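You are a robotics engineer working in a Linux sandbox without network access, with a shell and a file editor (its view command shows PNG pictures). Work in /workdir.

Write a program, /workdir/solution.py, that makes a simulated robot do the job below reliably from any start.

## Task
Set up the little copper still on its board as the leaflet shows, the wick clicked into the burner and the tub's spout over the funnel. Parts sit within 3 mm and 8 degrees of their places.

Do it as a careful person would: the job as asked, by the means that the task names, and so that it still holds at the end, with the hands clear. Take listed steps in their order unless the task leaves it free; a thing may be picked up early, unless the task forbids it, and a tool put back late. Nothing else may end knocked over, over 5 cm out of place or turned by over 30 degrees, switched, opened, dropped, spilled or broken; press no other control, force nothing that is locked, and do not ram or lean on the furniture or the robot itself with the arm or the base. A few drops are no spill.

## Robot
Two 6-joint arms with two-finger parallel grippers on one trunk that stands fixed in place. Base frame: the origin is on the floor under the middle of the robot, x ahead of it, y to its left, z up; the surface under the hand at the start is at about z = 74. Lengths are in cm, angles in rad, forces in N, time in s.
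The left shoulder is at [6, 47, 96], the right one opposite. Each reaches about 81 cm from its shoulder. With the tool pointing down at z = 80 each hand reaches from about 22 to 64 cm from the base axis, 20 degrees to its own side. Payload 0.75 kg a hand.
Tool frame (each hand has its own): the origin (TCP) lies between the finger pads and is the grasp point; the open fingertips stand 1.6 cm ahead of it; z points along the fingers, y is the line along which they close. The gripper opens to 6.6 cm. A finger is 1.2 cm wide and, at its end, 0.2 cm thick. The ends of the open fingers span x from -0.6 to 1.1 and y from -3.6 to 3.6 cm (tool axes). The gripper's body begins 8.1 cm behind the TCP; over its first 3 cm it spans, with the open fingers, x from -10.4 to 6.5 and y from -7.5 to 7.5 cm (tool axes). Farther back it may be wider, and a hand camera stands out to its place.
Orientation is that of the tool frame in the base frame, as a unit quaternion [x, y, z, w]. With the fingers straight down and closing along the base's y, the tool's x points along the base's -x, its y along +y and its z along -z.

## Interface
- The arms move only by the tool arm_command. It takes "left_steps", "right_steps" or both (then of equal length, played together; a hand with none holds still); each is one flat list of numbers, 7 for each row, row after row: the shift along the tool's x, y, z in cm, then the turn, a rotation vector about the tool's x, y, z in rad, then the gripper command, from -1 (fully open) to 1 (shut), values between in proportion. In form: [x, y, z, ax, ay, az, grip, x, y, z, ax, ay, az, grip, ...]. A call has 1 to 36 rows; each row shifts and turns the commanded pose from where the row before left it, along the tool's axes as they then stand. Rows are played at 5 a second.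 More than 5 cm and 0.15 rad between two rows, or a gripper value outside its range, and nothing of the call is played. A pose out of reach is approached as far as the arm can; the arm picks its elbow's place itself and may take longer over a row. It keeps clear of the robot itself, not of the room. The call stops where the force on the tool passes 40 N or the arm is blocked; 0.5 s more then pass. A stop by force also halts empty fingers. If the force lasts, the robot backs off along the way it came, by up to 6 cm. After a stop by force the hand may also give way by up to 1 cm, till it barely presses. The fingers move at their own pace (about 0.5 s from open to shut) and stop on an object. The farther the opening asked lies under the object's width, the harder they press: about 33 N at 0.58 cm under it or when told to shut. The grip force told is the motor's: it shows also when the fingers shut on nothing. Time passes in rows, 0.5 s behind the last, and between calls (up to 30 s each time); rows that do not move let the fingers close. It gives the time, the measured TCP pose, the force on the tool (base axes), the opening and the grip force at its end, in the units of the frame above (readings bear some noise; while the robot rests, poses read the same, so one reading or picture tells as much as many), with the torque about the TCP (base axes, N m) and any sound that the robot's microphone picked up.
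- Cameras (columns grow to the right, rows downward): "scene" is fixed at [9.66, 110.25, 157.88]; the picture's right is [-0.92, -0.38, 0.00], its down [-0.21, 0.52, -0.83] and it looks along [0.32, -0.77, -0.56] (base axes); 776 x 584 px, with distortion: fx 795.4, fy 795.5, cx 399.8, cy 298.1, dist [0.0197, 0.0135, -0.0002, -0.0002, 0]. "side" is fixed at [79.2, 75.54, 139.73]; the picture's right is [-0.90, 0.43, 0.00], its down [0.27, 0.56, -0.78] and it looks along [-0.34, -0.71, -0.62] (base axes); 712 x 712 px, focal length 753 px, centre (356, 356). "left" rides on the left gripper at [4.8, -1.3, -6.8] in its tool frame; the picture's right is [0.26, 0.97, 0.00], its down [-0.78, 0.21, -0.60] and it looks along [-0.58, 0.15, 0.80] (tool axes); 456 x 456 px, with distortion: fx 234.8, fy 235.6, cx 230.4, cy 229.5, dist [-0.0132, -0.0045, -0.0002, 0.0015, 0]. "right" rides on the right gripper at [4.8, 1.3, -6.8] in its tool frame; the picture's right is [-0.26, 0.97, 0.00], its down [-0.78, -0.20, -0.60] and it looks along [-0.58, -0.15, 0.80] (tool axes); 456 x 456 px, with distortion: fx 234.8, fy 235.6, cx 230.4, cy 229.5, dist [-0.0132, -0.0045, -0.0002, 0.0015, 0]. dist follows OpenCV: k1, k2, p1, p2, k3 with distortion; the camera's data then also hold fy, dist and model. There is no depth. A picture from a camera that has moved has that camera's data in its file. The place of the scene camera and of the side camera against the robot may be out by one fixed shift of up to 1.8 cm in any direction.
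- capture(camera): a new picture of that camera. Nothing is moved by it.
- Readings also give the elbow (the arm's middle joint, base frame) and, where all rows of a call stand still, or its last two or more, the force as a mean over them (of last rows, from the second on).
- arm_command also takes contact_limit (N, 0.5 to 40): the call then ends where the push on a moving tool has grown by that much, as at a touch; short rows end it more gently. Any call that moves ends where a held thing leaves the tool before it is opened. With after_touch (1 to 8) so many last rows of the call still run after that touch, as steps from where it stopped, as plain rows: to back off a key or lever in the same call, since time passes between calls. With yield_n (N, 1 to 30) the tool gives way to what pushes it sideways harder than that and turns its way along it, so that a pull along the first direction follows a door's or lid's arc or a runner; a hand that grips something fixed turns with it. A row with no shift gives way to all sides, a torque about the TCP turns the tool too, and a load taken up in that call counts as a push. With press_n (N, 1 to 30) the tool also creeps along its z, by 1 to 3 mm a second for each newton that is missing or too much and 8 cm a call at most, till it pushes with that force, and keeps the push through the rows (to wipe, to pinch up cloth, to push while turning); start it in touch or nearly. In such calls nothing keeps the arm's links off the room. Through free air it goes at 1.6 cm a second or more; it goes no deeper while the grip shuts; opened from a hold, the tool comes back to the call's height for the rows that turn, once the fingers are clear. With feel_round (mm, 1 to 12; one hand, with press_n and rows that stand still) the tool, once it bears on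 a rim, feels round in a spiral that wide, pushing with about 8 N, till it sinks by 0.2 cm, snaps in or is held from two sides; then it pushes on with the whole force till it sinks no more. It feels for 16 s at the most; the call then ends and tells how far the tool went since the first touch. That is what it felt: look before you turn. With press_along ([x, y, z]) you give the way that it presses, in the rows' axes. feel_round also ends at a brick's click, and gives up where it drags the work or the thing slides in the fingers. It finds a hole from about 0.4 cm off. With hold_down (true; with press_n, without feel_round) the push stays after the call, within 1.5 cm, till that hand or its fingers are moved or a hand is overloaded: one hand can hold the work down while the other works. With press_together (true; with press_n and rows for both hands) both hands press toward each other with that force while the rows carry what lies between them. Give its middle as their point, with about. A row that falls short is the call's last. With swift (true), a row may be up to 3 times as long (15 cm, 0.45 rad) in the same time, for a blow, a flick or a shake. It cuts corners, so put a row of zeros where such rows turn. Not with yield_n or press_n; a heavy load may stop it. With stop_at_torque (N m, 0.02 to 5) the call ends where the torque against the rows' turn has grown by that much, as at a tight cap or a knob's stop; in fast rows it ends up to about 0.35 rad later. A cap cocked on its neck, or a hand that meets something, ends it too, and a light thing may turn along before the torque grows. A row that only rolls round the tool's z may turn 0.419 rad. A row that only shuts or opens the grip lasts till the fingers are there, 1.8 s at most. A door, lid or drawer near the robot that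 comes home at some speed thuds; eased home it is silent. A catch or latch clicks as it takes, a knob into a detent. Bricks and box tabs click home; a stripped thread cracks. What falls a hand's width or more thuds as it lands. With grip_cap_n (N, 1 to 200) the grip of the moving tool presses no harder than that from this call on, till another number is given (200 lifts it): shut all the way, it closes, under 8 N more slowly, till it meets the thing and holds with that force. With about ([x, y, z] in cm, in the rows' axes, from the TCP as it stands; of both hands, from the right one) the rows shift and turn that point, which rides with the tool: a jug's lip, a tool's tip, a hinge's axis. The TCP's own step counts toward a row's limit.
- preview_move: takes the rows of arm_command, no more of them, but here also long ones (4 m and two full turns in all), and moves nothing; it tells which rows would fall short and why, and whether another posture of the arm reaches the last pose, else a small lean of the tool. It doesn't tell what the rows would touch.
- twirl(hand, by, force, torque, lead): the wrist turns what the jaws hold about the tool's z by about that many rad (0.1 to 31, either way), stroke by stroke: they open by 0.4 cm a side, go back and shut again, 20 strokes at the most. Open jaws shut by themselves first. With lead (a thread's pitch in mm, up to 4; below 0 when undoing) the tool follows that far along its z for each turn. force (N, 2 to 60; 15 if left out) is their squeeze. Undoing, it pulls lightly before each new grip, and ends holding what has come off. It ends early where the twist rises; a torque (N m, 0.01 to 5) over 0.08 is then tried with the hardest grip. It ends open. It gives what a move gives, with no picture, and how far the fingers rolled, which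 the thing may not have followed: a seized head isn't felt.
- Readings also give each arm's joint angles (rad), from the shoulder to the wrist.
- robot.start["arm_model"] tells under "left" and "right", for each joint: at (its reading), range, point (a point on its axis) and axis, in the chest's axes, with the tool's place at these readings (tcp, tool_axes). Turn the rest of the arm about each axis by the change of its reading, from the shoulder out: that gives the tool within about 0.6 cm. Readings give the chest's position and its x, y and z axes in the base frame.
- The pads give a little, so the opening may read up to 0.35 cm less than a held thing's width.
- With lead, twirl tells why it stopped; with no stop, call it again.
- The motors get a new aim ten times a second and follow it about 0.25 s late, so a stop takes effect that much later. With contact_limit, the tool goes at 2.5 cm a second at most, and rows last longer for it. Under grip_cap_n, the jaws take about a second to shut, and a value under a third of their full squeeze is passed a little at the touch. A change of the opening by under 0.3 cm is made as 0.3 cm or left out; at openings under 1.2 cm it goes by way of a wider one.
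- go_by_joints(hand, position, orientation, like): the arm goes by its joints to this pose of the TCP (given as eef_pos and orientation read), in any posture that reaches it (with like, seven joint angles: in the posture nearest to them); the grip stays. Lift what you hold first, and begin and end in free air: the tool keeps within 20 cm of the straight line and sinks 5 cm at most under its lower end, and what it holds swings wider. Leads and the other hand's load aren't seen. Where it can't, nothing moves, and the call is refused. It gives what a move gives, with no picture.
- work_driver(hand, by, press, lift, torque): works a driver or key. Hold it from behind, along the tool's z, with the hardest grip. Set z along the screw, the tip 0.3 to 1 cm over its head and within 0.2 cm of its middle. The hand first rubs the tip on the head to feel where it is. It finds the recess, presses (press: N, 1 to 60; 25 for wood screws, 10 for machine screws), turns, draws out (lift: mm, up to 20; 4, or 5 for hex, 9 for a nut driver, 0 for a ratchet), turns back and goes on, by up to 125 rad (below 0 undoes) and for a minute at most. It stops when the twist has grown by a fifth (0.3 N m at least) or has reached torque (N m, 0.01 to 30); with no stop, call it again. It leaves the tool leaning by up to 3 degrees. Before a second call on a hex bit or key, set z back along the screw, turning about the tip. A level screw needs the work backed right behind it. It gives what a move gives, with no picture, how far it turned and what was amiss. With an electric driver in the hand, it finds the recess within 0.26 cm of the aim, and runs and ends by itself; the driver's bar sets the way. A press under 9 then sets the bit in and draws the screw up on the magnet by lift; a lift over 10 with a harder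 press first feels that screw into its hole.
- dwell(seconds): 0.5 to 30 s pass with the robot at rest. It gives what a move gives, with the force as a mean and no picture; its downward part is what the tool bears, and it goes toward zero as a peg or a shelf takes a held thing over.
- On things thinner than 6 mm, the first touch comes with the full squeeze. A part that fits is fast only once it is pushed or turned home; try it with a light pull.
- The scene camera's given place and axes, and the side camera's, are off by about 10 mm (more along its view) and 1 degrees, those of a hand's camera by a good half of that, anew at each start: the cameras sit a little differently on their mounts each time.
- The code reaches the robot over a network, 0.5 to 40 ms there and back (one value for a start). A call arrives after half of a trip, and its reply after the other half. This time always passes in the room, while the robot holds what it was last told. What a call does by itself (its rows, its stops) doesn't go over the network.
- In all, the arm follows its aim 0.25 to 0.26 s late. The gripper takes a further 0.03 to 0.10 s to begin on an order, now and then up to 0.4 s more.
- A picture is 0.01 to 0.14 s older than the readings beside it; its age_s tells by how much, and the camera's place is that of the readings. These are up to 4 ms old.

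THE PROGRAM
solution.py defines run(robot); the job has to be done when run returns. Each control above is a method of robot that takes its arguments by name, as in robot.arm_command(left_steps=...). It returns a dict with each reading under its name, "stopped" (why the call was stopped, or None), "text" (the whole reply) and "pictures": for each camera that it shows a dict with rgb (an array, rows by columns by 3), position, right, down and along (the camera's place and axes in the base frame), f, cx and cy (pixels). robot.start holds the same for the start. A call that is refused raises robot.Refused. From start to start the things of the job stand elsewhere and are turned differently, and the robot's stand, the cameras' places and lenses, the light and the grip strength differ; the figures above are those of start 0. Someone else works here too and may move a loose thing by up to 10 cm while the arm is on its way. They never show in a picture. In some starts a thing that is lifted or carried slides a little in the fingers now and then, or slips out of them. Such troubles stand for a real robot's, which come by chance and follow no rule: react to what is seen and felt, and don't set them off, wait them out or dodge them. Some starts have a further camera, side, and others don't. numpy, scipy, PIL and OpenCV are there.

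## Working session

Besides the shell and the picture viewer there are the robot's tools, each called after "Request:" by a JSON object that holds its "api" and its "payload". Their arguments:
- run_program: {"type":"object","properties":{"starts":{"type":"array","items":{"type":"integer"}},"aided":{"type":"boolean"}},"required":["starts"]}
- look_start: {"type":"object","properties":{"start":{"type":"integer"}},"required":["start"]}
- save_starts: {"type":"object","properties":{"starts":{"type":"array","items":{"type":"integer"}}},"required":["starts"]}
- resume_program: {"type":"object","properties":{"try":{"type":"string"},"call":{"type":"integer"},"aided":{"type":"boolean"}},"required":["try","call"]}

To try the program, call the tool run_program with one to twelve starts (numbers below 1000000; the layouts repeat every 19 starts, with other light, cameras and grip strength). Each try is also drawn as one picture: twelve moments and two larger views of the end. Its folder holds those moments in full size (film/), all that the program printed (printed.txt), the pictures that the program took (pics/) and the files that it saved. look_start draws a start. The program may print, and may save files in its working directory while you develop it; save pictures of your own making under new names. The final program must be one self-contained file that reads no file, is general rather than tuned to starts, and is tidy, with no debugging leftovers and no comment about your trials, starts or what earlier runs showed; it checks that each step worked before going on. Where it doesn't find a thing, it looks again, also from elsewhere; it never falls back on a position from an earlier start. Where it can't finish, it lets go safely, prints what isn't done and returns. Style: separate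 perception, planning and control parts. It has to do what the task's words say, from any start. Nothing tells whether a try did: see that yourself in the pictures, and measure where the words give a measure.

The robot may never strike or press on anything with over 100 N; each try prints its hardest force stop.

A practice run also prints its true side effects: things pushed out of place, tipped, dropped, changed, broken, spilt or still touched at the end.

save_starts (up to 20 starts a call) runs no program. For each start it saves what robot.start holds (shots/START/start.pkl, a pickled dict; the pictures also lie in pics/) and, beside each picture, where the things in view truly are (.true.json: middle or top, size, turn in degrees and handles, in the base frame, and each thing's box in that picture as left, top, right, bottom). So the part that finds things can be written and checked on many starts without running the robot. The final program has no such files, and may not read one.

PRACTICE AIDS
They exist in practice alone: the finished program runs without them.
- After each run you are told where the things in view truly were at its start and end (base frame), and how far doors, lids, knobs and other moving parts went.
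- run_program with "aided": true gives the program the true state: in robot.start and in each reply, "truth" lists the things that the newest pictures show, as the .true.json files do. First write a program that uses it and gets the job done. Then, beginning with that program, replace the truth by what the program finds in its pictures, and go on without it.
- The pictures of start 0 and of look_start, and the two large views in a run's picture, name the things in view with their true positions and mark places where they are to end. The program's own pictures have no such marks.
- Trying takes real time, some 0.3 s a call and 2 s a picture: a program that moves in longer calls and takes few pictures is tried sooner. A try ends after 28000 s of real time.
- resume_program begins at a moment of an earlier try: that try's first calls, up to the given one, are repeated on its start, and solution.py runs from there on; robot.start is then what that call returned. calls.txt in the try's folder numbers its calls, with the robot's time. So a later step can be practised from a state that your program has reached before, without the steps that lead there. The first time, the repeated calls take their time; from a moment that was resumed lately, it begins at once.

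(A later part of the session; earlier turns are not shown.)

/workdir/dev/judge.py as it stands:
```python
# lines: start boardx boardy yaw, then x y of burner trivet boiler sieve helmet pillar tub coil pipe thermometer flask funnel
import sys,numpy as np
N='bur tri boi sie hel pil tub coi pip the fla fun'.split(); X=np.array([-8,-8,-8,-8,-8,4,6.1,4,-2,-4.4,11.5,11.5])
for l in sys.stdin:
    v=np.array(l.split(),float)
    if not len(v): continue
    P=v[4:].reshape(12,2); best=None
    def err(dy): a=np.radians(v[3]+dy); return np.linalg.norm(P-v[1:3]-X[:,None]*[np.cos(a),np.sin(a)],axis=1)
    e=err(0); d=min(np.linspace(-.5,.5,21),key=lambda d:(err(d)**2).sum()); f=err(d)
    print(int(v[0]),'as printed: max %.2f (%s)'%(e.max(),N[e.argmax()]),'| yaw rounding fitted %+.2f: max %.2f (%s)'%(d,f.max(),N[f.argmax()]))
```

Request:
{"api": "run_program", "payload": {"starts": [459,460,461,462,463,464,465,466,467,468], "aided": false}}

```text
start 459: the program ran to its end; ended at 1075 s after 1015 calls; force stops 0; side effects: none; picture: runs/075_start459/film.png
truly, at the start (base frame, cm): still board middle [46.2, 2.2, 75.5], turned 87.0 degrees; spirit burner middle [34.5, 42.6, 75.3], turned 109.0 degrees; iron trivet middle [37.0, 28.2, 77.1], turned 94.0 degrees; copper boiler middle [55.7, 28.3, 78.4], turned 155.0 degrees; mash sieve middle [38.9, 51.4, 75.6], turned -25.0 degrees; copper helmet middle [58.9, 45.3, 77.3], turned 161.0 degrees; oak pillar middle [49.4, -27.7, 78.3], turned -178.0 degrees; cooling tub middle [35.9, -45.5, 77.9], turned 120.0 degrees; copper coil middle [64.8, -25.3, 78.2], turned 86.0 degrees; swan neck pipe middle [30.7, 0.0, 79.5], turned -87.0 degrees; dial thermometer middle [62.8, 13.2, 75.7], turned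 -31.0 degrees; blue flask middle [40.5, -20.2, 76.8], turned 79.0 degrees; small funnel middle [49.4, -18.6, 75.5], turned -101.0 degrees; wick plug middle [62.8, 4.2, 75.0], turned 1.0 degrees; pipe holder middle [30.5, 3.0, 76.5], turned -87.0 degrees
truly, at the end (base frame, cm): still board middle [46.2, 2.2, 75.5], turned 87.0 degrees; spirit burner middle [45.7, -5.9, 76.7], turned -166.0 degrees; iron trivet middle [45.8, -5.9, 78.5], turned 166.0 degrees; copper boiler middle [45.7, -5.9, 85.4], turned 146.0 degrees; mash sieve middle [45.6, -5.8, 89.9], turned 172.0 degrees; copper helmet middle [45.7, -5.8, 92.3], turned 66.0 degrees; oak pillar middle [46.5, 6.2, 79.6], turned -117.0 degrees; cooling tub middle [46.5, 8.3, 87.1], turned 88.0 degrees; copper coil middle [46.4, 6.2, 88.5], turned 144.0 degrees; swan neck pipe middle [46.0, 0.2, 96.0], turned 87.0 degrees; dial thermometer middle [45.8, -2.2, 100.6], turned -28.0 degrees; blue flask middle [46.8, 13.7, 78.2], turned 148.0 degrees; small funnel middle [46.7, 13.6, 81.4], turned -112.0 degrees; wick plug middle [45.7, -5.9, 78.4], turned 24.0 degrees
The still is set up.

start 460: the program ran to its end; ended at 876 s after 922 calls; force stops 0; side effects: none; picture: runs/075_start460/film.png
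truly, at the start (base frame, cm): still board middle [52.6, 3.0, 75.5], turned -97.0 degrees; spirit burner middle [43.6, 51.6, 75.3], turned -84.0 degrees; iron trivet middle [43.2, 29.3, 77.1], turned -138.0 degrees; copper boiler middle [59.9, 41.0, 78.4], turned -91.0 degrees; mash sieve middle [34.8, 45.5, 75.6], turned -82.0 degrees; copper helmet middle [54.9, 53.7, 77.3], turned -59.0 degrees; oak pillar middle [55.8, -33.7, 78.3], turned -1.0 degrees; cooling tub middle [33.1, -27.0, 77.9], turned -58.0 degrees; copper coil middle [44.8, -19.2, 78.2], turned -87.0 degrees; swan neck pipe middle [28.6, 0.3, 79.5], turned -90.0 degrees; dial thermometer middle [53.1, 31.7, 75.7], turned 8.0 degrees; blue flask middle [49.0, -37.2, 76.8], turned -2.0 degrees; small funnel middle [36.3, 14.6, 75.5], turned -117.0 degrees; wick plug middle [30.3, 30.3, 75.0], turned -38.0 degrees; pipe holder middle [28.6, 3.4, 76.5], turned -90.0 degrees
truly, at the end (base frame, cm): still board middle [52.6, 3.0, 75.5], turned -97.0 degrees; spirit burner middle [53.5, 10.8, 76.7], turned 141.0 degrees; iron trivet middle [53.7, 10.9, 78.5], turned -138.0 degrees; copper boiler middle [53.7, 10.9, 85.4], turned -129.0 degrees; mash sieve middle [53.6, 10.8, 89.9], turned 157.0 degrees; copper helmet middle [53.6, 10.9, 92.3], turned -131.0 degrees; oak pillar middle [52.2, -0.9, 79.6], turned 56.0 degrees; cooling tub middle [51.9, -3.1, 87.1], turned -97.0 degrees; copper coil middle [52.1, -0.9, 88.5], turned -147.0 degrees; swan neck pipe middle [52.8, 5.0, 96.0], turned -98.0 degrees; dial thermometer middle [53.1, 7.5, 100.6], turned -76.0 degrees; blue flask middle [51.1, -8.5, 78.2], turned 101.0 degrees; small funnel middle [51.0, -8.5, 81.4], turned -123.0 degrees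; wick plug middle [53.5, 10.8, 78.4], turned 52.0 degrees
The still is set up.

start 461: the program ran to its end; ended at 852 s after 809 calls; force stops 0; side effects: none; picture: runs/075_start461/film.png
truly, at the start (base frame, cm): still board middle [50.0, 0.4, 75.5], turned -92.0 degrees; spirit burner middle [50.6, 41.7, 75.3], turned 118.0 degrees; iron trivet middle [33.4, 30.5, 77.1], turned -19.0 degrees; copper boiler middle [51.3, 25.8, 78.4], turned -135.0 degrees; mash sieve middle [65.9, 48.6, 75.6], turned 16.0 degrees; copper helmet middle [63.5, 39.8, 77.3], turned -112.0 degrees; oak pillar middle [41.8, -33.1, 78.3], turned -20.0 degrees; cooling tub middle [54.4, -25.3, 77.9], turned 32.0 degrees; copper coil middle [62.0, -10.5, 78.2], turned -174.0 degrees; swan neck pipe middle [31.6, -6.2, 79.5], turned -91.0 degrees; dial thermometer middle [36.0, 12.7, 75.7], turned 27.0 degrees; blue flask middle [30.2, -24.9, 76.8], turned 6.0 degrees; small funnel middle [43.0, -19.6, 75.5], turned -129.0 degrees; wick plug middle [37.2, -7.7, 75.0], turned 38.0 degrees; pipe holder middle [31.6, -3.1, 76.5], turned -91.0 degrees
truly, at the end (base frame, cm): still board middle [50.0, 0.4, 75.5], turned -92.0 degrees; spirit burner middle [50.3, 8.4, 76.7], turned -28.0 degrees; iron trivet middle [50.2, 8.4, 78.5], turned 28.0 degrees; copper boiler middle [50.2, 8.4, 85.4], turned -151.0 degrees; mash sieve middle [50.1, 8.5, 89.9], turned -49.0 degrees; copper helmet middle [50.2, 8.4, 92.3], turned -173.0 degrees; oak pillar middle [49.8, -3.6, 79.6], turned 50.0 degrees; cooling tub middle [49.8, -5.8, 87.1], turned -92.0 degrees; copper coil middle [49.8, -3.7, 88.5], turned -170.0 degrees; swan neck pipe middle [49.9, 2.3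, 96.0], turned -93.0 degrees; dial thermometer middle [50.1, 4.7, 100.6], turned 89.0 degrees; blue flask middle [49.6, -11.1, 78.2], turned -32.0 degrees; small funnel middle [49.6, -11.1, 81.4], turned -100.0 degrees; wick plug middle [50.3, 8.4, 78.4], turned 152.0 degrees
The still is set up.

start 462: the program ran to its end; ended at 1036 s after 961 calls; force stops 0; side effects: none; picture: runs/075_start462/film.png
truly, at the start (base frame, cm): still board middle [45.7, 1.4, 75.5], turned 98.0 degrees; spirit burner middle [33.9, 54.4, 75.3], turned -135.0 degrees; iron trivet middle [38.9, 35.3, 77.1], turned -105.0 degrees; copper boiler middle [57.3, 25.7, 78.4], turned 178.0 degrees; mash sieve middle [34.7, 45.1, 75.6], turned -176.0 degrees; copper helmet middle [68.3, 47.3, 77.3], turned 58.0 degrees; oak pillar middle [41.1, -22.9, 78.3], turned 7.0 degrees; cooling tub middle [56.3, -27.3, 77.9], turned 75.0 degrees; copper coil middle [64.0, 13.7, 78.2], turned -107.0 degrees; swan neck pipe middle [30.8, -3.9, 79.5], turned -92.0 degrees; dial thermometer middle [46.9, 23.4, 75.7], turned -14.0 degrees; blue flask middle [64.5, -16.5, 76.8], turned -85.0 degrees; small funnel middle [33.5, -24.4, 75.5], turned -111.0 degrees; wick plug middle [50.9, 51.3, 75.0], turned 38.0 degrees; pipe holder middle [30.9, -0.8, 76.5], turned -92.0 degrees
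truly, at the end (base frame, cm): still board middle [45.7, 1.4, 75.5], turned 98.0 degrees; spirit burner middle [46.7, -6.6, 76.7], turned 56.0 degrees; iron trivet middle [46.7, -6.4, 78.5], turned 96.0 degrees; copper boiler middle [46.7, -6.5, 85.4], turned 175.0 degrees; mash sieve middle [46.7, -6.5, 89.9], turned 35.0 degrees; copper helmet middle [46.7, -6.5, 92.3], turned -27.0 degrees; oak pillar middle [45.2, 5.4, 79.6], turned 80.0 degrees; cooling tub middle [44.9, 7.4, 87.1], turned 98.0 degrees; copper coil middle [45.3, 5.3, 88.5], turned -125.0 degrees; swan neck pipe middle [46.0, -0.6, 96.0], turned 97.0 degrees; dial thermometer middle [46.3, -2.9, 100.6], turned 48.0 degrees; blue flask middle [44.1, 12.8, 78.2], turned -77.0 degrees; small funnel middle [44.1, 12.9, 81.4], turned 16.0 degrees; wick plug middle [46.7, -6.6, 78.4], turned 53.0 degrees
A step did not work: the flask is not where it was believed to be
A step did not work: the flask is not where it was believed to be
The still is set up.

start 463: the program ran to its end; ended at 864 s after 942 calls; force stops 0; side effects: none; picture: runs/075_start463/film.png
truly, at the start (base frame, cm): still board middle [50.0, 0.1, 75.5], turned -95.0 degrees; spirit burner middle [38.4, 46.4, 75.3], turned -92.0 degrees; iron trivet middle [34.8, 36.5, 77.1], turned -10.0 degrees; copper boiler middle [53.0, 36.0, 78.4], turned -90.0 degrees; mash sieve middle [68.1, 30.0, 75.6], turned 128.0 degrees; copper helmet middle [51.6, 49.9, 77.3], turned -77.0 degrees; oak pillar middle [30.0, -21.3, 78.3], turned -102.0 degrees; cooling tub middle [48.3, -29.0, 77.9], turned -179.0 degrees; copper coil middle [32.8, -39.5, 78.2], turned -111.0 degrees; swan neck pipe middle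 [32.0, 0.7, 79.5], turned -98.0 degrees; dial thermometer middle [60.9, 20.6, 75.7], turned -152.0 degrees; blue flask middle [37.5, -27.2, 76.8], turned 107.0 degrees; small funnel middle [37.2, -20.0, 75.5], turned -107.0 degrees; wick plug middle [37.9, 27.0, 75.0], turned 93.0 degrees; pipe holder middle [32.4, 3.7, 76.5], turned -98.0 degrees
truly, at the end (base frame, cm): still board middle [50.0, 0.1, 75.5], turned -95.0 degrees; spirit burner middle [50.7, 8.2, 76.7], turned 99.0 degrees; iron trivet middle [50.6, 8.1, 78.5], turned -55.0 degrees; copper boiler middle [50.5, 8.2, 85.4], turned -123.0 degrees; mash sieve middle [50.4, 8.3, 89.9], turned 95.0 degrees; copper helmet middle [50.5, 8.1, 92.3], turned -160.0 degrees; oak pillar middle [49.6, -3.8, 79.6], turned -67.0 degrees; cooling tub middle [49.3, -6.0, 87.1], turned -95.0 degrees; copper coil middle [49.6, -4.0, 88.5], turned -3.0 degrees; swan neck pipe middle [50.1, 2.0, 96.0], turned -95.0 degrees; dial thermometer middle [50.3, 4.4, 100.6], turned -135.0 degrees; blue flask middle [49.0, -11.3, 78.2], turned 117.0 degrees; small funnel middle [49.0, -11.2, 81.4], turned -70.0 degrees; wick plug middle [50.7, 8.2, 78.4], turned 93.0 degrees
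The still is set up.

start 464: the program ran to its end; ended at 1645 s after 748 calls; force stops 2, the hardest at 56 N; side effects: trial wick on the floor; picture: runs/075_start464/film.png
truly, at the start (base frame, cm): still board middle [44.8, 2.5, 75.5], turned -89.0 degrees; spirit burner middle [29.1, 44.2, 75.3], turned 96.0 degrees; iron trivet middle [36.3, 30.1, 77.1], turned -164.0 degrees; copper boiler middle [52.3, 27.2, 78.4], turned -87.0 degrees; mash sieve middle [41.2, 56.8, 75.6], turned -174.0 degrees; copper helmet middle [54.6, 40.4, 77.3], turned 9.0 degrees; oak pillar middle [41.9, -23.8, 78.3], turned -32.0 degrees; cooling tub middle [57.5, -8.0, 77.9], turned -87.0 degrees; copper coil middle [48.6, -40.4, 78.2], turned 103.0 degrees; swan neck pipe middle [33.6, 0.2, 79.5], turned -89.0 degrees; dial thermometer middle [45.4, 46.5, 75.7], turned 18.0 degrees; blue flask middle [60.0, -25.5, 76.8], turned -42.0 degrees; small funnel middle [41.7, -31.7, 75.5], turned -136.0 degrees; wick plug middle [31.6, 19.6, 75.9], turned 134.0 degrees; pipe holder middle [33.5, 3.3, 76.5], turned -89.0 degrees
truly, at the end (base frame, cm): still board middle [44.8, 2.5, 75.5], turned -89.0 degrees; spirit burner middle [44.6, 10.6, 76.7], turned -90.0 degrees; iron trivet middle [36.3, 30.1, 77.1], turned -164.0 degrees; copper boiler middle [52.3, 27.2, 78.4], turned -87.0 degrees; mash sieve middle [41.2, 56.8, 75.6], turned -174.0 degrees; copper helmet middle [54.6, 40.4, 77.3], turned 9.0 degrees; oak pillar middle [41.9, -23.8, 78.3], turned -32.0 degrees; cooling tub middle [57.5, -8.0, 77.9], turned -87.0 degrees; copper coil middle [48.6, -40.4, 78.2], turned 103.0 degrees; swan neck pipe middle [32.0, -2.8, 79.5], turned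 -81.0 degrees; dial thermometer middle [45.4, 46.5, 75.7], turned 18.0 degrees; blue flask middle [60.0, -25.5, 76.8], turned -42.0 degrees; small funnel middle [41.7, -31.7, 75.5], turned -136.0 degrees; wick plug middle [-28.6, 17.0, 1.1], turned 94.0 degrees
A step did not work: the left arm stopped: stopped in row 5 (left hand): the force on the tool passed its limit at 40 N (the readings are from after the stop); the commanded pose is now the measured one
A step did not work: the left arm stopped: stopped in row 1 (left hand): the force on the tool passed its limit at 56 N (the readings are from after the stop); the commanded pose is now the measured one
A step did not work: the wick is not to be found
A step did not work: the wick is not to be found
A step did not work: the wick is not to be found
A step did not work: the wick is not to be found
A step did not work: the wick is not to be found
A step did not work: the wick is not to be found
A step did not work: the wick is not to be found
A step did not work: the wick is not to be found
A step did not work: the wick is not to be found
A step did not work: the wick is not to be found
A step did not work: the wick is not to be found
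A step did not work: the wick is not to be found
A step did not work: the wick is not to be found
A step did not work: the wick is not to be found
A step did not work: the wick is not to be found
Not done: wick, trivet, boiler, sieve, helmet, flask, funnel, pillar, tub, coil, pipe, thermometer

start 465: the program ran to its end; ended at 877 s after 870 calls; force stops 0; side effects: none; picture: runs/075_start465/film.png
truly, at the start (base frame, cm): still board middle [46.2, -3.1, 75.5], turned -96.0 degrees; spirit burner middle [31.5, 48.2, 75.3], turned 91.0 degrees; iron trivet middle [50.2, 50.4, 77.1], turned -179.0 degrees; copper boiler middle [55.1, 26.8, 78.4], turned 10.0 degrees; mash sieve middle [44.2, 39.4, 75.6], turned -94.0 degrees; copper helmet middle [62.8, 43.6, 77.3], turned 32.0 degrees; oak pillar middle [59.3, -14.0, 78.3], turned -24.0 degrees; cooling tub middle [61.7, -33.3, 77.9], turned -11.0 degrees; copper coil middle [28.7, -40.0, 78.2], turned 14.0 degrees; swan neck pipe middle [28.8, -6.0, 79.5], turned -91.0 degrees; dial thermometer middle [29.5, 9.8, 76.5], turned -83.0 degrees; blue flask middle [50.2, -39.4, 76.8], turned -76.0 degrees; small funnel middle [36.0, -24.5, 75.5], turned 24.0 degrees; wick plug middle [29.7, 25.2, 75.0], turned -105.0 degrees; pipe holder middle [28.9, -2.9, 76.5], turned -91.0 degrees
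truly, at the end (base frame, cm): still board middle [46.2, -3.1, 75.5], turned -96.0 degrees; spirit burner middle [47.2, 4.8, 76.7], turned -45.0 degrees; iron trivet middle [47.1, 4.7, 78.5], turned 122.0 degrees; copper boiler middle [47.1, 4.7, 85.4], turned -20.0 degrees; mash sieve middle [47.1, 4.7, 89.9], turned 175.0 degrees; copper helmet middle [47.2, 4.7, 92.3], turned -28.0 degrees; oak pillar middle [45.8, -7.1, 79.6], turned 31.0 degrees; cooling tub middle [45.5, -9.2, 87.1], turned -97.0 degrees; copper coil middle [45.8, -7.1, 88.5], turned 92.0 degrees; swan neck pipe middle [46.4, -1.1, 96.0], turned -97.0 degrees; dial thermometer middle [46.7, 1.3, 100.6], turned 4.0 degrees; blue flask middle [44.9, -14.5, 78.2], turned -10.0 degrees; small funnel middle [45.0, -14.4, 81.4], turned 6.0 degrees; wick plug middle [47.2, 4.8, 78.4], turned 179.0 degrees
A step did not work: the pillar is not where it was believed to be
The still is set up.

start 466: the program ran to its end; ended at 928 s after 906 calls; force stops 0; side effects: none; picture: runs/075_start466/film.png
truly, at the start (base frame, cm): still board middle [48.6, 8.0, 75.5], turned -90.0 degrees; spirit burner middle [41.2, 49.7, 75.3], turned 104.0 degrees; iron trivet middle [42.6, 33.5, 77.1], turned -126.0 degrees; copper boiler middle [58.6, 35.3, 78.4], turned 23.0 degrees; mash sieve middle [33.8, 52.5, 75.6], turned 131.0 degrees; copper helmet middle [58.3, 48.2, 77.3], turned -113.0 degrees; oak pillar middle [33.8, -31.9, 78.3], turned -6.0 degrees; cooling tub middle [63.6, -20.3, 77.9], turned -28.0 degrees; copper coil middle [62.2, -5.2, 78.2], turned -173.0 degrees; swan neck pipe middle [29.8, -4.6, 79.5], turned -86.0 degrees; dial thermometer middle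 [28.8, 7.3, 77.0], turned -86.0 degrees; blue flask middle [36.9, -23.8, 76.8], turned -61.0 degrees; small funnel middle [51.9, -12.6, 75.5], turned -171.0 degrees; wick plug middle [37.9, 15.5, 75.0], turned -136.0 degrees; pipe holder middle [29.5, -1.6, 76.5], turned -86.0 degrees
truly, at the end (base frame, cm): still board middle [48.6, 8.0, 75.5], turned -90.0 degrees; spirit burner middle [48.7, 16.0, 76.7], turned 121.0 degrees; iron trivet middle [48.6, 15.9, 78.5], turned -150.0 degrees; copper boiler middle [48.7, 16.0, 85.4], turned -1.0 degrees; mash sieve middle [48.5, 16.0, 89.9], turned 16.0 degrees; copper helmet middle [48.6, 16.0, 92.3], turned -154.0 degrees; oak pillar middle [48.6, 4.0, 79.6], turned 108.0 degrees; cooling tub middle [48.5, 1.9, 87.1], turned -92.0 degrees; copper coil middle [48.5, 4.0, 88.5], turned -168.0 degrees; swan neck pipe middle [48.5, 10.0, 96.0], turned -91.0 degrees; dial thermometer middle [48.5, 12.5, 100.6], turned -18.0 degrees; blue flask middle [48.5, -3.5, 78.2], turned 43.0 degrees; small funnel middle [48.5, -3.4, 81.4], turned -124.0 degrees; wick plug middle [48.7, 16.0, 78.4], turned 32.0 degrees
A step did not work: the tub does not sit in its place
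The still is set up.

start 467: the program ran to its end; ended at 775 s after 810 calls; force stops 0; side effects: none; picture: runs/075_start467/film.png
truly, at the start (base frame, cm): still board middle [48.8, 11.5, 75.5], turned -92.0 degrees; spirit burner middle [40.0, 64.8, 75.3], turned -32.0 degrees; iron trivet middle [44.9, 51.7, 77.1], turned 173.0 degrees; copper boiler middle [48.1, 36.8, 78.4], turned -97.0 degrees; mash sieve middle [62.8, 37.0, 75.6], turned -137.0 degrees; copper helmet middle [62.0, 14.0, 77.3], turned 40.0 degrees; oak pillar middle [61.2, -24.9, 78.3], turned 24.0 degrees; cooling tub middle [54.2, -10.6, 77.9], turned 9.0 degrees; copper coil middle [40.1, -8.5, 78.2], turned -91.0 degrees; swan neck pipe middle [29.4, 9.8, 79.5], turned -96.0 degrees; dial thermometer middle [29.9, 23.5, 76.5], turned -69.0 degrees; blue flask middle [36.1, -16.9, 76.8], turned 116.0 degrees; small funnel middle [35.6, -31.9, 75.5], turned -109.0 degrees; wick plug middle [36.7, 29.9, 75.0], turned 101.0 degrees; pipe holder middle [29.7, 12.9, 76.5], turned -96.0 degrees; leaflet middle [77.6, 11.8, 87.3], turned -90.0 degrees
truly, at the end (base frame, cm): still board middle [48.6, 11.5, 75.5], turned -91.0 degrees; spirit burner middle [48.8, 19.5, 76.7], turned -121.0 degrees; iron trivet middle [48.8, 19.5, 78.5], turned 119.0 degrees; copper boiler middle [48.8, 19.4, 85.4], turned -137.0 degrees; mash sieve middle [48.8, 19.4, 89.9], turned -164.0 degrees; copper helmet middle [48.9, 19.5, 92.3], turned 44.0 degrees; oak pillar middle [48.5, 7.5, 79.6], turned 136.0 degrees; cooling tub middle [48.6, 5.3, 87.1], turned -90.0 degrees; copper coil middle [48.5, 7.5, 88.5], turned -45.0 degrees; swan neck pipe middle [48.6,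 13.5, 96.0], turned -92.0 degrees; dial thermometer middle [48.7, 15.9, 100.6], turned -5.0 degrees; blue flask middle [48.3, 0.0, 78.2], turned 97.0 degrees; small funnel middle [48.3, 0.0, 81.4], turned -139.0 degrees; wick plug middle [48.8, 19.5, 78.4], turned 119.0 degrees; pipe holder middle [29.5, 12.9, 76.5], turned -96.0 degrees
The still is set up.

start 468: the program ran to its end; ended at 1266 s after 1191 calls; force stops 0; side effects: none; picture: runs/075_start468/film.png
truly, at the start (base frame, cm): still board middle [49.3, 6.5, 75.5], turned 102.0 degrees; spirit burner middle [46.0, 51.5, 75.3], turned -4.0 degrees; iron trivet middle [34.6, 37.8, 77.1], turned 138.0 degrees; copper boiler middle [49.4, 33.4, 78.4], turned -101.0 degrees; mash sieve middle [60.3, 52.7, 75.6], turned 167.0 degrees; copper helmet middle [72.5, 41.8, 77.3], turned 8.0 degrees; oak pillar middle [49.7, -36.4, 78.3], turned 177.0 degrees; cooling tub middle [69.0, -23.0, 77.9], turned 146.0 degrees; copper coil middle [33.4, -17.5, 78.2], turned -20.0 degrees; swan neck pipe middle [29.9, 7.7, 79.5], turned -89.0 degrees; dial thermometer middle [29.7, 19.7, 77.0], turned -89.0 degrees; blue flask middle [47.7, -19.0, 76.8], turned 119.0 degrees; small funnel middle [38.7, -28.2, 75.5], turned -173.0 degrees; wick plug middle [26.3, 1.2, 75.0], turned -61.0 degrees; pipe holder middle [29.9, 10.7, 76.5], turned -89.0 degrees; leaflet middle [70.5, 10.2, 87.3], turned -91.0 degrees
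truly, at the end (base frame, cm): still board middle [49.3, 6.5, 75.5], turned 102.0 degrees; spirit burner middle [50.9, -1.3, 76.7], turned -170.0 degrees; iron trivet middle [50.9, -1.3, 78.5], turned 2.0 degrees; copper boiler middle [51.0, -1.3, 85.4], turned 163.0 degrees; mash sieve middle [51.0, -1.5, 89.9], turned 75.0 degrees; copper helmet middle [50.9, -1.2, 92.3], turned -23.0 degrees; oak pillar middle [48.4, 10.4, 79.6], turned -79.0 degrees; cooling tub middle [47.9, 12.5, 87.1], turned 104.0 degrees; copper coil middle [48.5, 10.5, 88.5], turned -36.0 degrees; swan neck pipe middle [49.8, 4.6, 96.0], turned 102.0 degrees; dial thermometer middle [50.3, 2.3, 100.6], turned -16.0 degrees; blue flask middle [46.8, 17.8, 78.2], turned -99.0 degrees; small funnel middle [46.8, 17.8, 81.4], turned -26.0 degrees; wick plug middle [50.9, -1.3, 78.4], turned -114.0 degrees; pipe holder middle [30.0, 10.9, 76.5], turned -89.0 degrees
A step did not work: the wick has slipped
A step did not work: the left arm stopped: stopped in row 9 (left hand): the held thing left the tool; the commanded pose is now the measured one
The still is set up.
```

```bash
cd /workdir; python dev/judge.py <<'F'
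459 46.2 2.2 87 45.7 -5.9 45.8 -5.9 45.7 -5.9 45.6 -5.8 45.7 -5.8 46.5 6.2 46.5 8.3 46.4 6.2 46.0 0.2 45.8 -2.2 46.8 13.7 46.7 13.6
460 52.6 3.0 -97 53.5 10.8 53.7 10.9 53.7 10.9 53.6 10.8 53.6 10.9 52.2 -0.9 51.9 -3.1 52.1 -0.9 52.8 5.0 53.1 7.5 51.1 -8.5 51.0 -8.5
461 50.0 0.4 -92 50.3 8.4 50.2 8.4 50.2 8.4 50.1 8.5 50.2 8.4 49.8 -3.6 49.8 -5.8 49.8 -3.7 49.9 2.3 50.1 4.7 49.6 -11.1 49.6 -11.1
462 45.7 1.4 98 46.7 -6.6 46.7 -6.4 46.7 -6.5 46.7 -6.5 46.7 -6.5 45.2 5.4 44.9 7.4 45.3 5.3 46.0 -0.6 46.3 -2.9 44.1 12.8 44.1 12.9
463 50.0 0.1 -95 50.7 8.2 50.6 8.1 50.5 8.2 50.4 8.3 50.5 8.1 49.6 -3.8 49.3 -6.0 49.6 -4.0 50.1 2.0 50.3 4.4 49.0 -11.3 49.0 -11.2
465 46.2 -3.1 -96 47.2 4.8 47.1 4.7 47.1 4.7 47.1 4.7 47.2 4.7 45.8 -7.1 45.5 -9.2 45.8 -7.1 46.4 -1.1 46.7 1.3 44.9 -14.5 45.0 -14.4
466 48.6 8.0 -90 48.7 16.0 48.6 15.9 48.7 16.0 48.5 16.0 48.6 16.0 48.6 4.0 48.5 1.9 48.5 4.0 48.5 10.0 48.5 12.5 48.5 -3.5 48.5 -3.4
467 48.6 11.5 -91 48.8 19.5 48.8 19.5 48.8 19.4 48.8 19.4 48.9 19.5 48.5 7.5 48.6 5.3 48.5 7.5 48.6 13.5 48.7 15.9 48.3 0.0 48.3 0.0
468 49.3 6.5 102 50.9 -1.3 50.9 -1.3 51.0 -1.3 51.0 -1.5 50.9 -1.2 48.4 10.4 47.9 12.5 48.5 10.5 49.8 4.6 50.3 2.3 46.8 17.8 46.8 17.8
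F
sed -n '60,135p' runs/075_start464/calls.txt | cut -c1-110 | paste - - - | cut -c1-200
```

```text
459 as printed: max 0.18 (sie) | yaw rounding fitted -0.25: max 0.17 (fun)
460 as printed: max 0.22 (fun) | yaw rounding fitted -0.40: max 0.19 (bur)
461 as printed: max 0.21 (sie) | yaw rounding fitted +0.30: max 0.19 (pip)
462 as printed: max 0.17 (coi) | yaw rounding fitted -0.50: max 0.14 (fun)
463 as printed: max 0.38 (sie) | yaw rounding fitted +0.45: max 0.33 (sie)
465 as printed: max 0.23 (hel) | yaw rounding fitted -0.50: max 0.18 (hel)
466 as printed: max 0.14 (fun) | yaw rounding fitted -0.30: max 0.16 (the)
467 as printed: max 0.16 (hel) | yaw rounding fitted -0.45: max 0.18 (tub)
468 as printed: max 0.18 (sie) | yaw rounding fitted +0.25: max 0.18 (sie)
60 141.8 s arm_command	61 142.9 s arm_command	62 144.1 s arm_command
63 144.1 s capture	64 144.1 s capture	65 146.2 s arm_command
66 146.2 s capture	67 146.2 s capture	68 147.6 s arm_command
69 147.7 s capture	70 147.7 s capture	71 150.7 s arm_command
72 150.7 s capture	73 150.7 s capture	74 152.5 s arm_command
75 160.1 s arm_command	76 160.1 s capture	77 161.4 s arm_command
78 161.4 s capture	79 162.7 s arm_command	80 162.7 s capture
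81 164.1 s arm_command	82 165.3 s arm_command	83 166.4 s arm_command
84 166.4 s capture	85 167.9 s arm_command	86 167.9 s capture
87 169.3 s arm_command	88 169.3 s capture	89 171.0 s arm_command
90 171.0 s capture	91 173.0 s arm_command	92 173.8 s go_by_joints
93 175.9 s arm_command	94 191.0 s arm_command	95 191.0 s capture
96 192.5 s arm_command	97 192.5 s capture	98 193.7 s arm_command
99 193.7 s capture	100 195.0 s arm_command	101 195.0 s capture
102 196.3 s arm_command	103 197.5 s arm_command	104 197.5 s capture
105 198.9 s arm_command	106 199.0 s capture	107 204.8 s arm_command
108 206.8 s arm_command	109 207.7 s arm_command	110 208.7 s arm_command
111 209.6 s arm_command	112 210.5 s arm_command	113 211.6 s arm_command
114 212.5 s arm_command	115 213.4 s arm_command	116 214.3 s arm_command
117 215.7 s arm_command	118 216.4 s arm_command	119 217.2 s go_by_joints
120 219.1 s arm_command	121 224.3 s arm_command	122 225.0 s arm_command
123 227.0 s arm_command	124 227.0 s capture	125 231.6 s arm_command
126 231.6 s capture	127 240.4 s arm_command	128 240.4 s capture
129 244.3 s arm_command	130 244.3 s capture	131 255.4 s arm_command
132 255.4 s capture	133 258.0 s arm_command	134 258.0 s capture
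135 260.0 s arm_command		
```

View /workdir/runs/075_start464/film.png

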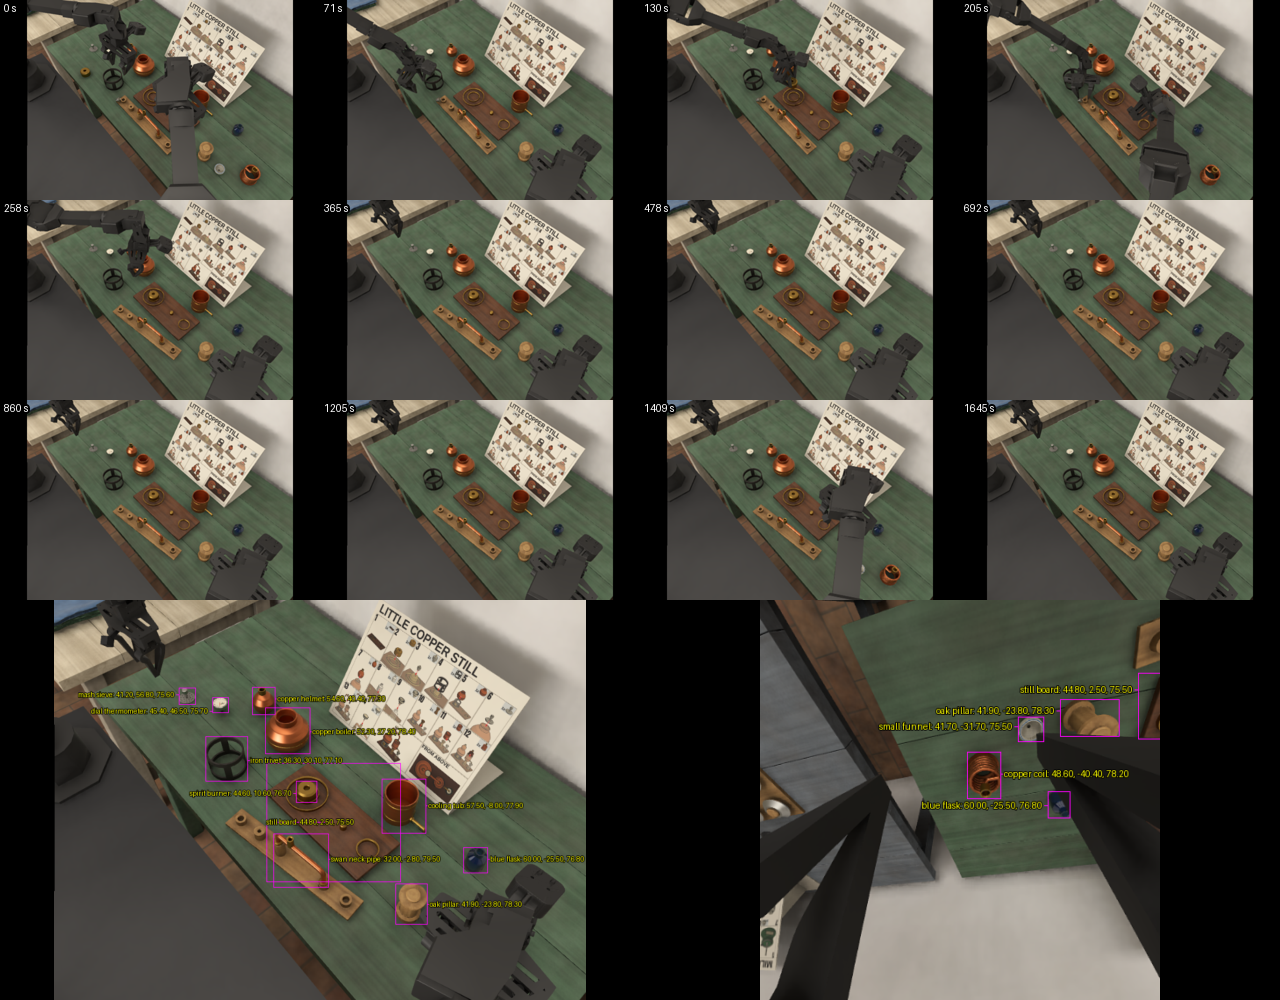

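```bash
cd /workdir && md5sum solution.py dev/final_075.py dev/final_060.py && ls | head -50 && ls -d tries/* 2>/dev/null | tail -5; cat dev/strip.py
```

```text
c3f0d3a2a50dc808ae967711e499b9ac  solution.py
c3f0d3a2a50dc808ae967711e499b9ac  dev/final_075.py
1fd83125f98b626e0d8d6a61d67ae15a  dev/final_060.py
__pycache__
dev
pics
runs
shots
solution.py
src
start0
v
# python dev/strip.py RUN FROM TO [STEP] : the pictures between two calls -> v/a.png
import sys,glob,cv2,json,numpy as np
run=sys.argv[1]; a,b=map(int,sys.argv[2:4]); step=int(sys.argv[4]) if len(sys.argv)>4 else 1
caps=[l.split() for l in open(f'/workdir/runs/{run}/calls.txt') if 'capture' in l]
fs=sorted([f for f in glob.glob(f'/workdir/runs/{run}/pics/*.png') if not f.split('/')[-1].startswith('000')],key=lambda f:int(f.split('/')[-1].split('_')[0]))
ims=[]
for c,f in [(c,f) for c,f in zip(caps,fs) if a<=int(c[0])<=b][::step]:
    d=json.load(open(f[:-3]+'json')); im=cv2.resize(cv2.imread(f)[::-1,::-1].copy(),(212,212))
    cv2.rectangle(im,(0,0),(212,30),(0,0,0),-1)
    cv2.putText(im,'c%s %ss %s'%(c[0],c[1],f.split('/')[-1][:-4]),(2,12),0,.42,(0,255,255)); cv2.putText(im,str(np.round(d['position'],1)),(2,26),0,.42,(0,255,255)); ims.append(im)
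ims+=[ims[0]*0]*(-len(ims)%6)
cv2.imwrite('/workdir/v/a.png',np.vstack([np.hstack(ims[i:i+6]) for i in range(0,len(ims),6)]))
```

```bash
cd /workdir && sed -n 45,130p runs/075_start464/calls.txt | cut -c1-200; cat runs/075_start464/printed.txt | head -40; python dev/strip.py 075_start464 55 123
```

```text
45 119.5 s arm_command
46 119.5 s capture
47 121.0 s arm_command
48 130.0 s arm_command
49 135.7 s arm_command
50 135.8 s capture
51 135.8 s capture
52 136.4 s capture
53 136.4 s capture
54 138.4 s arm_command
55 138.4 s capture
56 138.4 s capture
57 140.1 s arm_command
58 140.1 s capture
59 140.2 s capture
60 141.8 s arm_command
61 142.9 s arm_command
62 144.1 s arm_command
63 144.1 s capture
64 144.1 s capture
65 146.2 s arm_command
66 146.2 s capture
67 146.2 s capture
68 147.6 s arm_command
69 147.7 s capture
70 147.7 s capture
71 150.7 s arm_command
72 150.7 s capture
73 150.7 s capture
74 152.5 s arm_command
75 160.1 s arm_command
76 160.1 s capture
77 161.4 s arm_command
78 161.4 s capture
79 162.7 s arm_command
80 162.7 s capture
81 164.1 s arm_command
82 165.3 s arm_command
83 166.4 s arm_command
84 166.4 s capture
85 167.9 s arm_command
86 167.9 s capture
87 169.3 s arm_command
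88 169.3 s capture
89 171.0 s arm_command
90 171.0 s capture
91 173.0 s arm_command
92 173.8 s go_by_joints
93 175.9 s arm_command
94 191.0 s arm_command
95 191.0 s capture
96 192.5 s arm_command
97 192.5 s capture
98 193.7 s arm_command
99 193.7 s capture
100 195.0 s arm_command
101 195.0 s capture
102 196.3 s arm_command
103 197.5 s arm_command
104 197.5 s capture
105 198.9 s arm_command
106 199.0 s capture
107 204.8 s arm_command
108 206.8 s arm_command
109 207.7 s arm_command
110 208.7 s arm_command
111 209.6 s arm_command
112 210.5 s arm_command
113 211.6 s arm_command
114 212.5 s arm_command
115 213.4 s arm_command
116 214.3 s arm_command
117 215.7 s arm_command
118 216.4 s arm_command
119 217.2 s go_by_joints
120 219.1 s arm_command
121 224.3 s arm_command
122 225.0 s arm_command
123 227.0 s arm_command
124 227.0 s capture
125 231.6 s arm_command
126 231.6 s capture
127 240.4 s arm_command
128 240.4 s capture
129 244.3 s arm_command
130 244.3 s capture
A step did not work: the left arm stopped: stopped in row 5 (left hand): the force on the tool passed its limit at 40 N (the readings are from after the stop); the commanded pose is now the measured one
A step did not work: the left arm stopped: stopped in row 1 (left hand): the force on the tool passed its limit at 56 N (the readings are from after the stop); the commanded pose is now the measured one
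A step did not work: the wick is not to be found
A step did not work: the wick is not to be found
A step did not work: the wick is not to be found
A step did not work: the wick is not to be found
A step did not work: the wick is not to be found
A step did not work: the wick is not to be found
A step did not work: the wick is not to be found
A step did not work: the wick is not to be found
A step did not work: the wick is not to be found
A step did not work: the wick is not to be found
A step did not work: the wick is not to be found
A step did not work: the wick is not to be found
A step did not work: the wick is not to be found
A step did not work: the wick is not to be found
A step did not work: the wick is not to be found
Not done: wick, trivet, boiler, sieve, helmet, flask, funnel, pillar, tub, coil, pipe, thermometer
```

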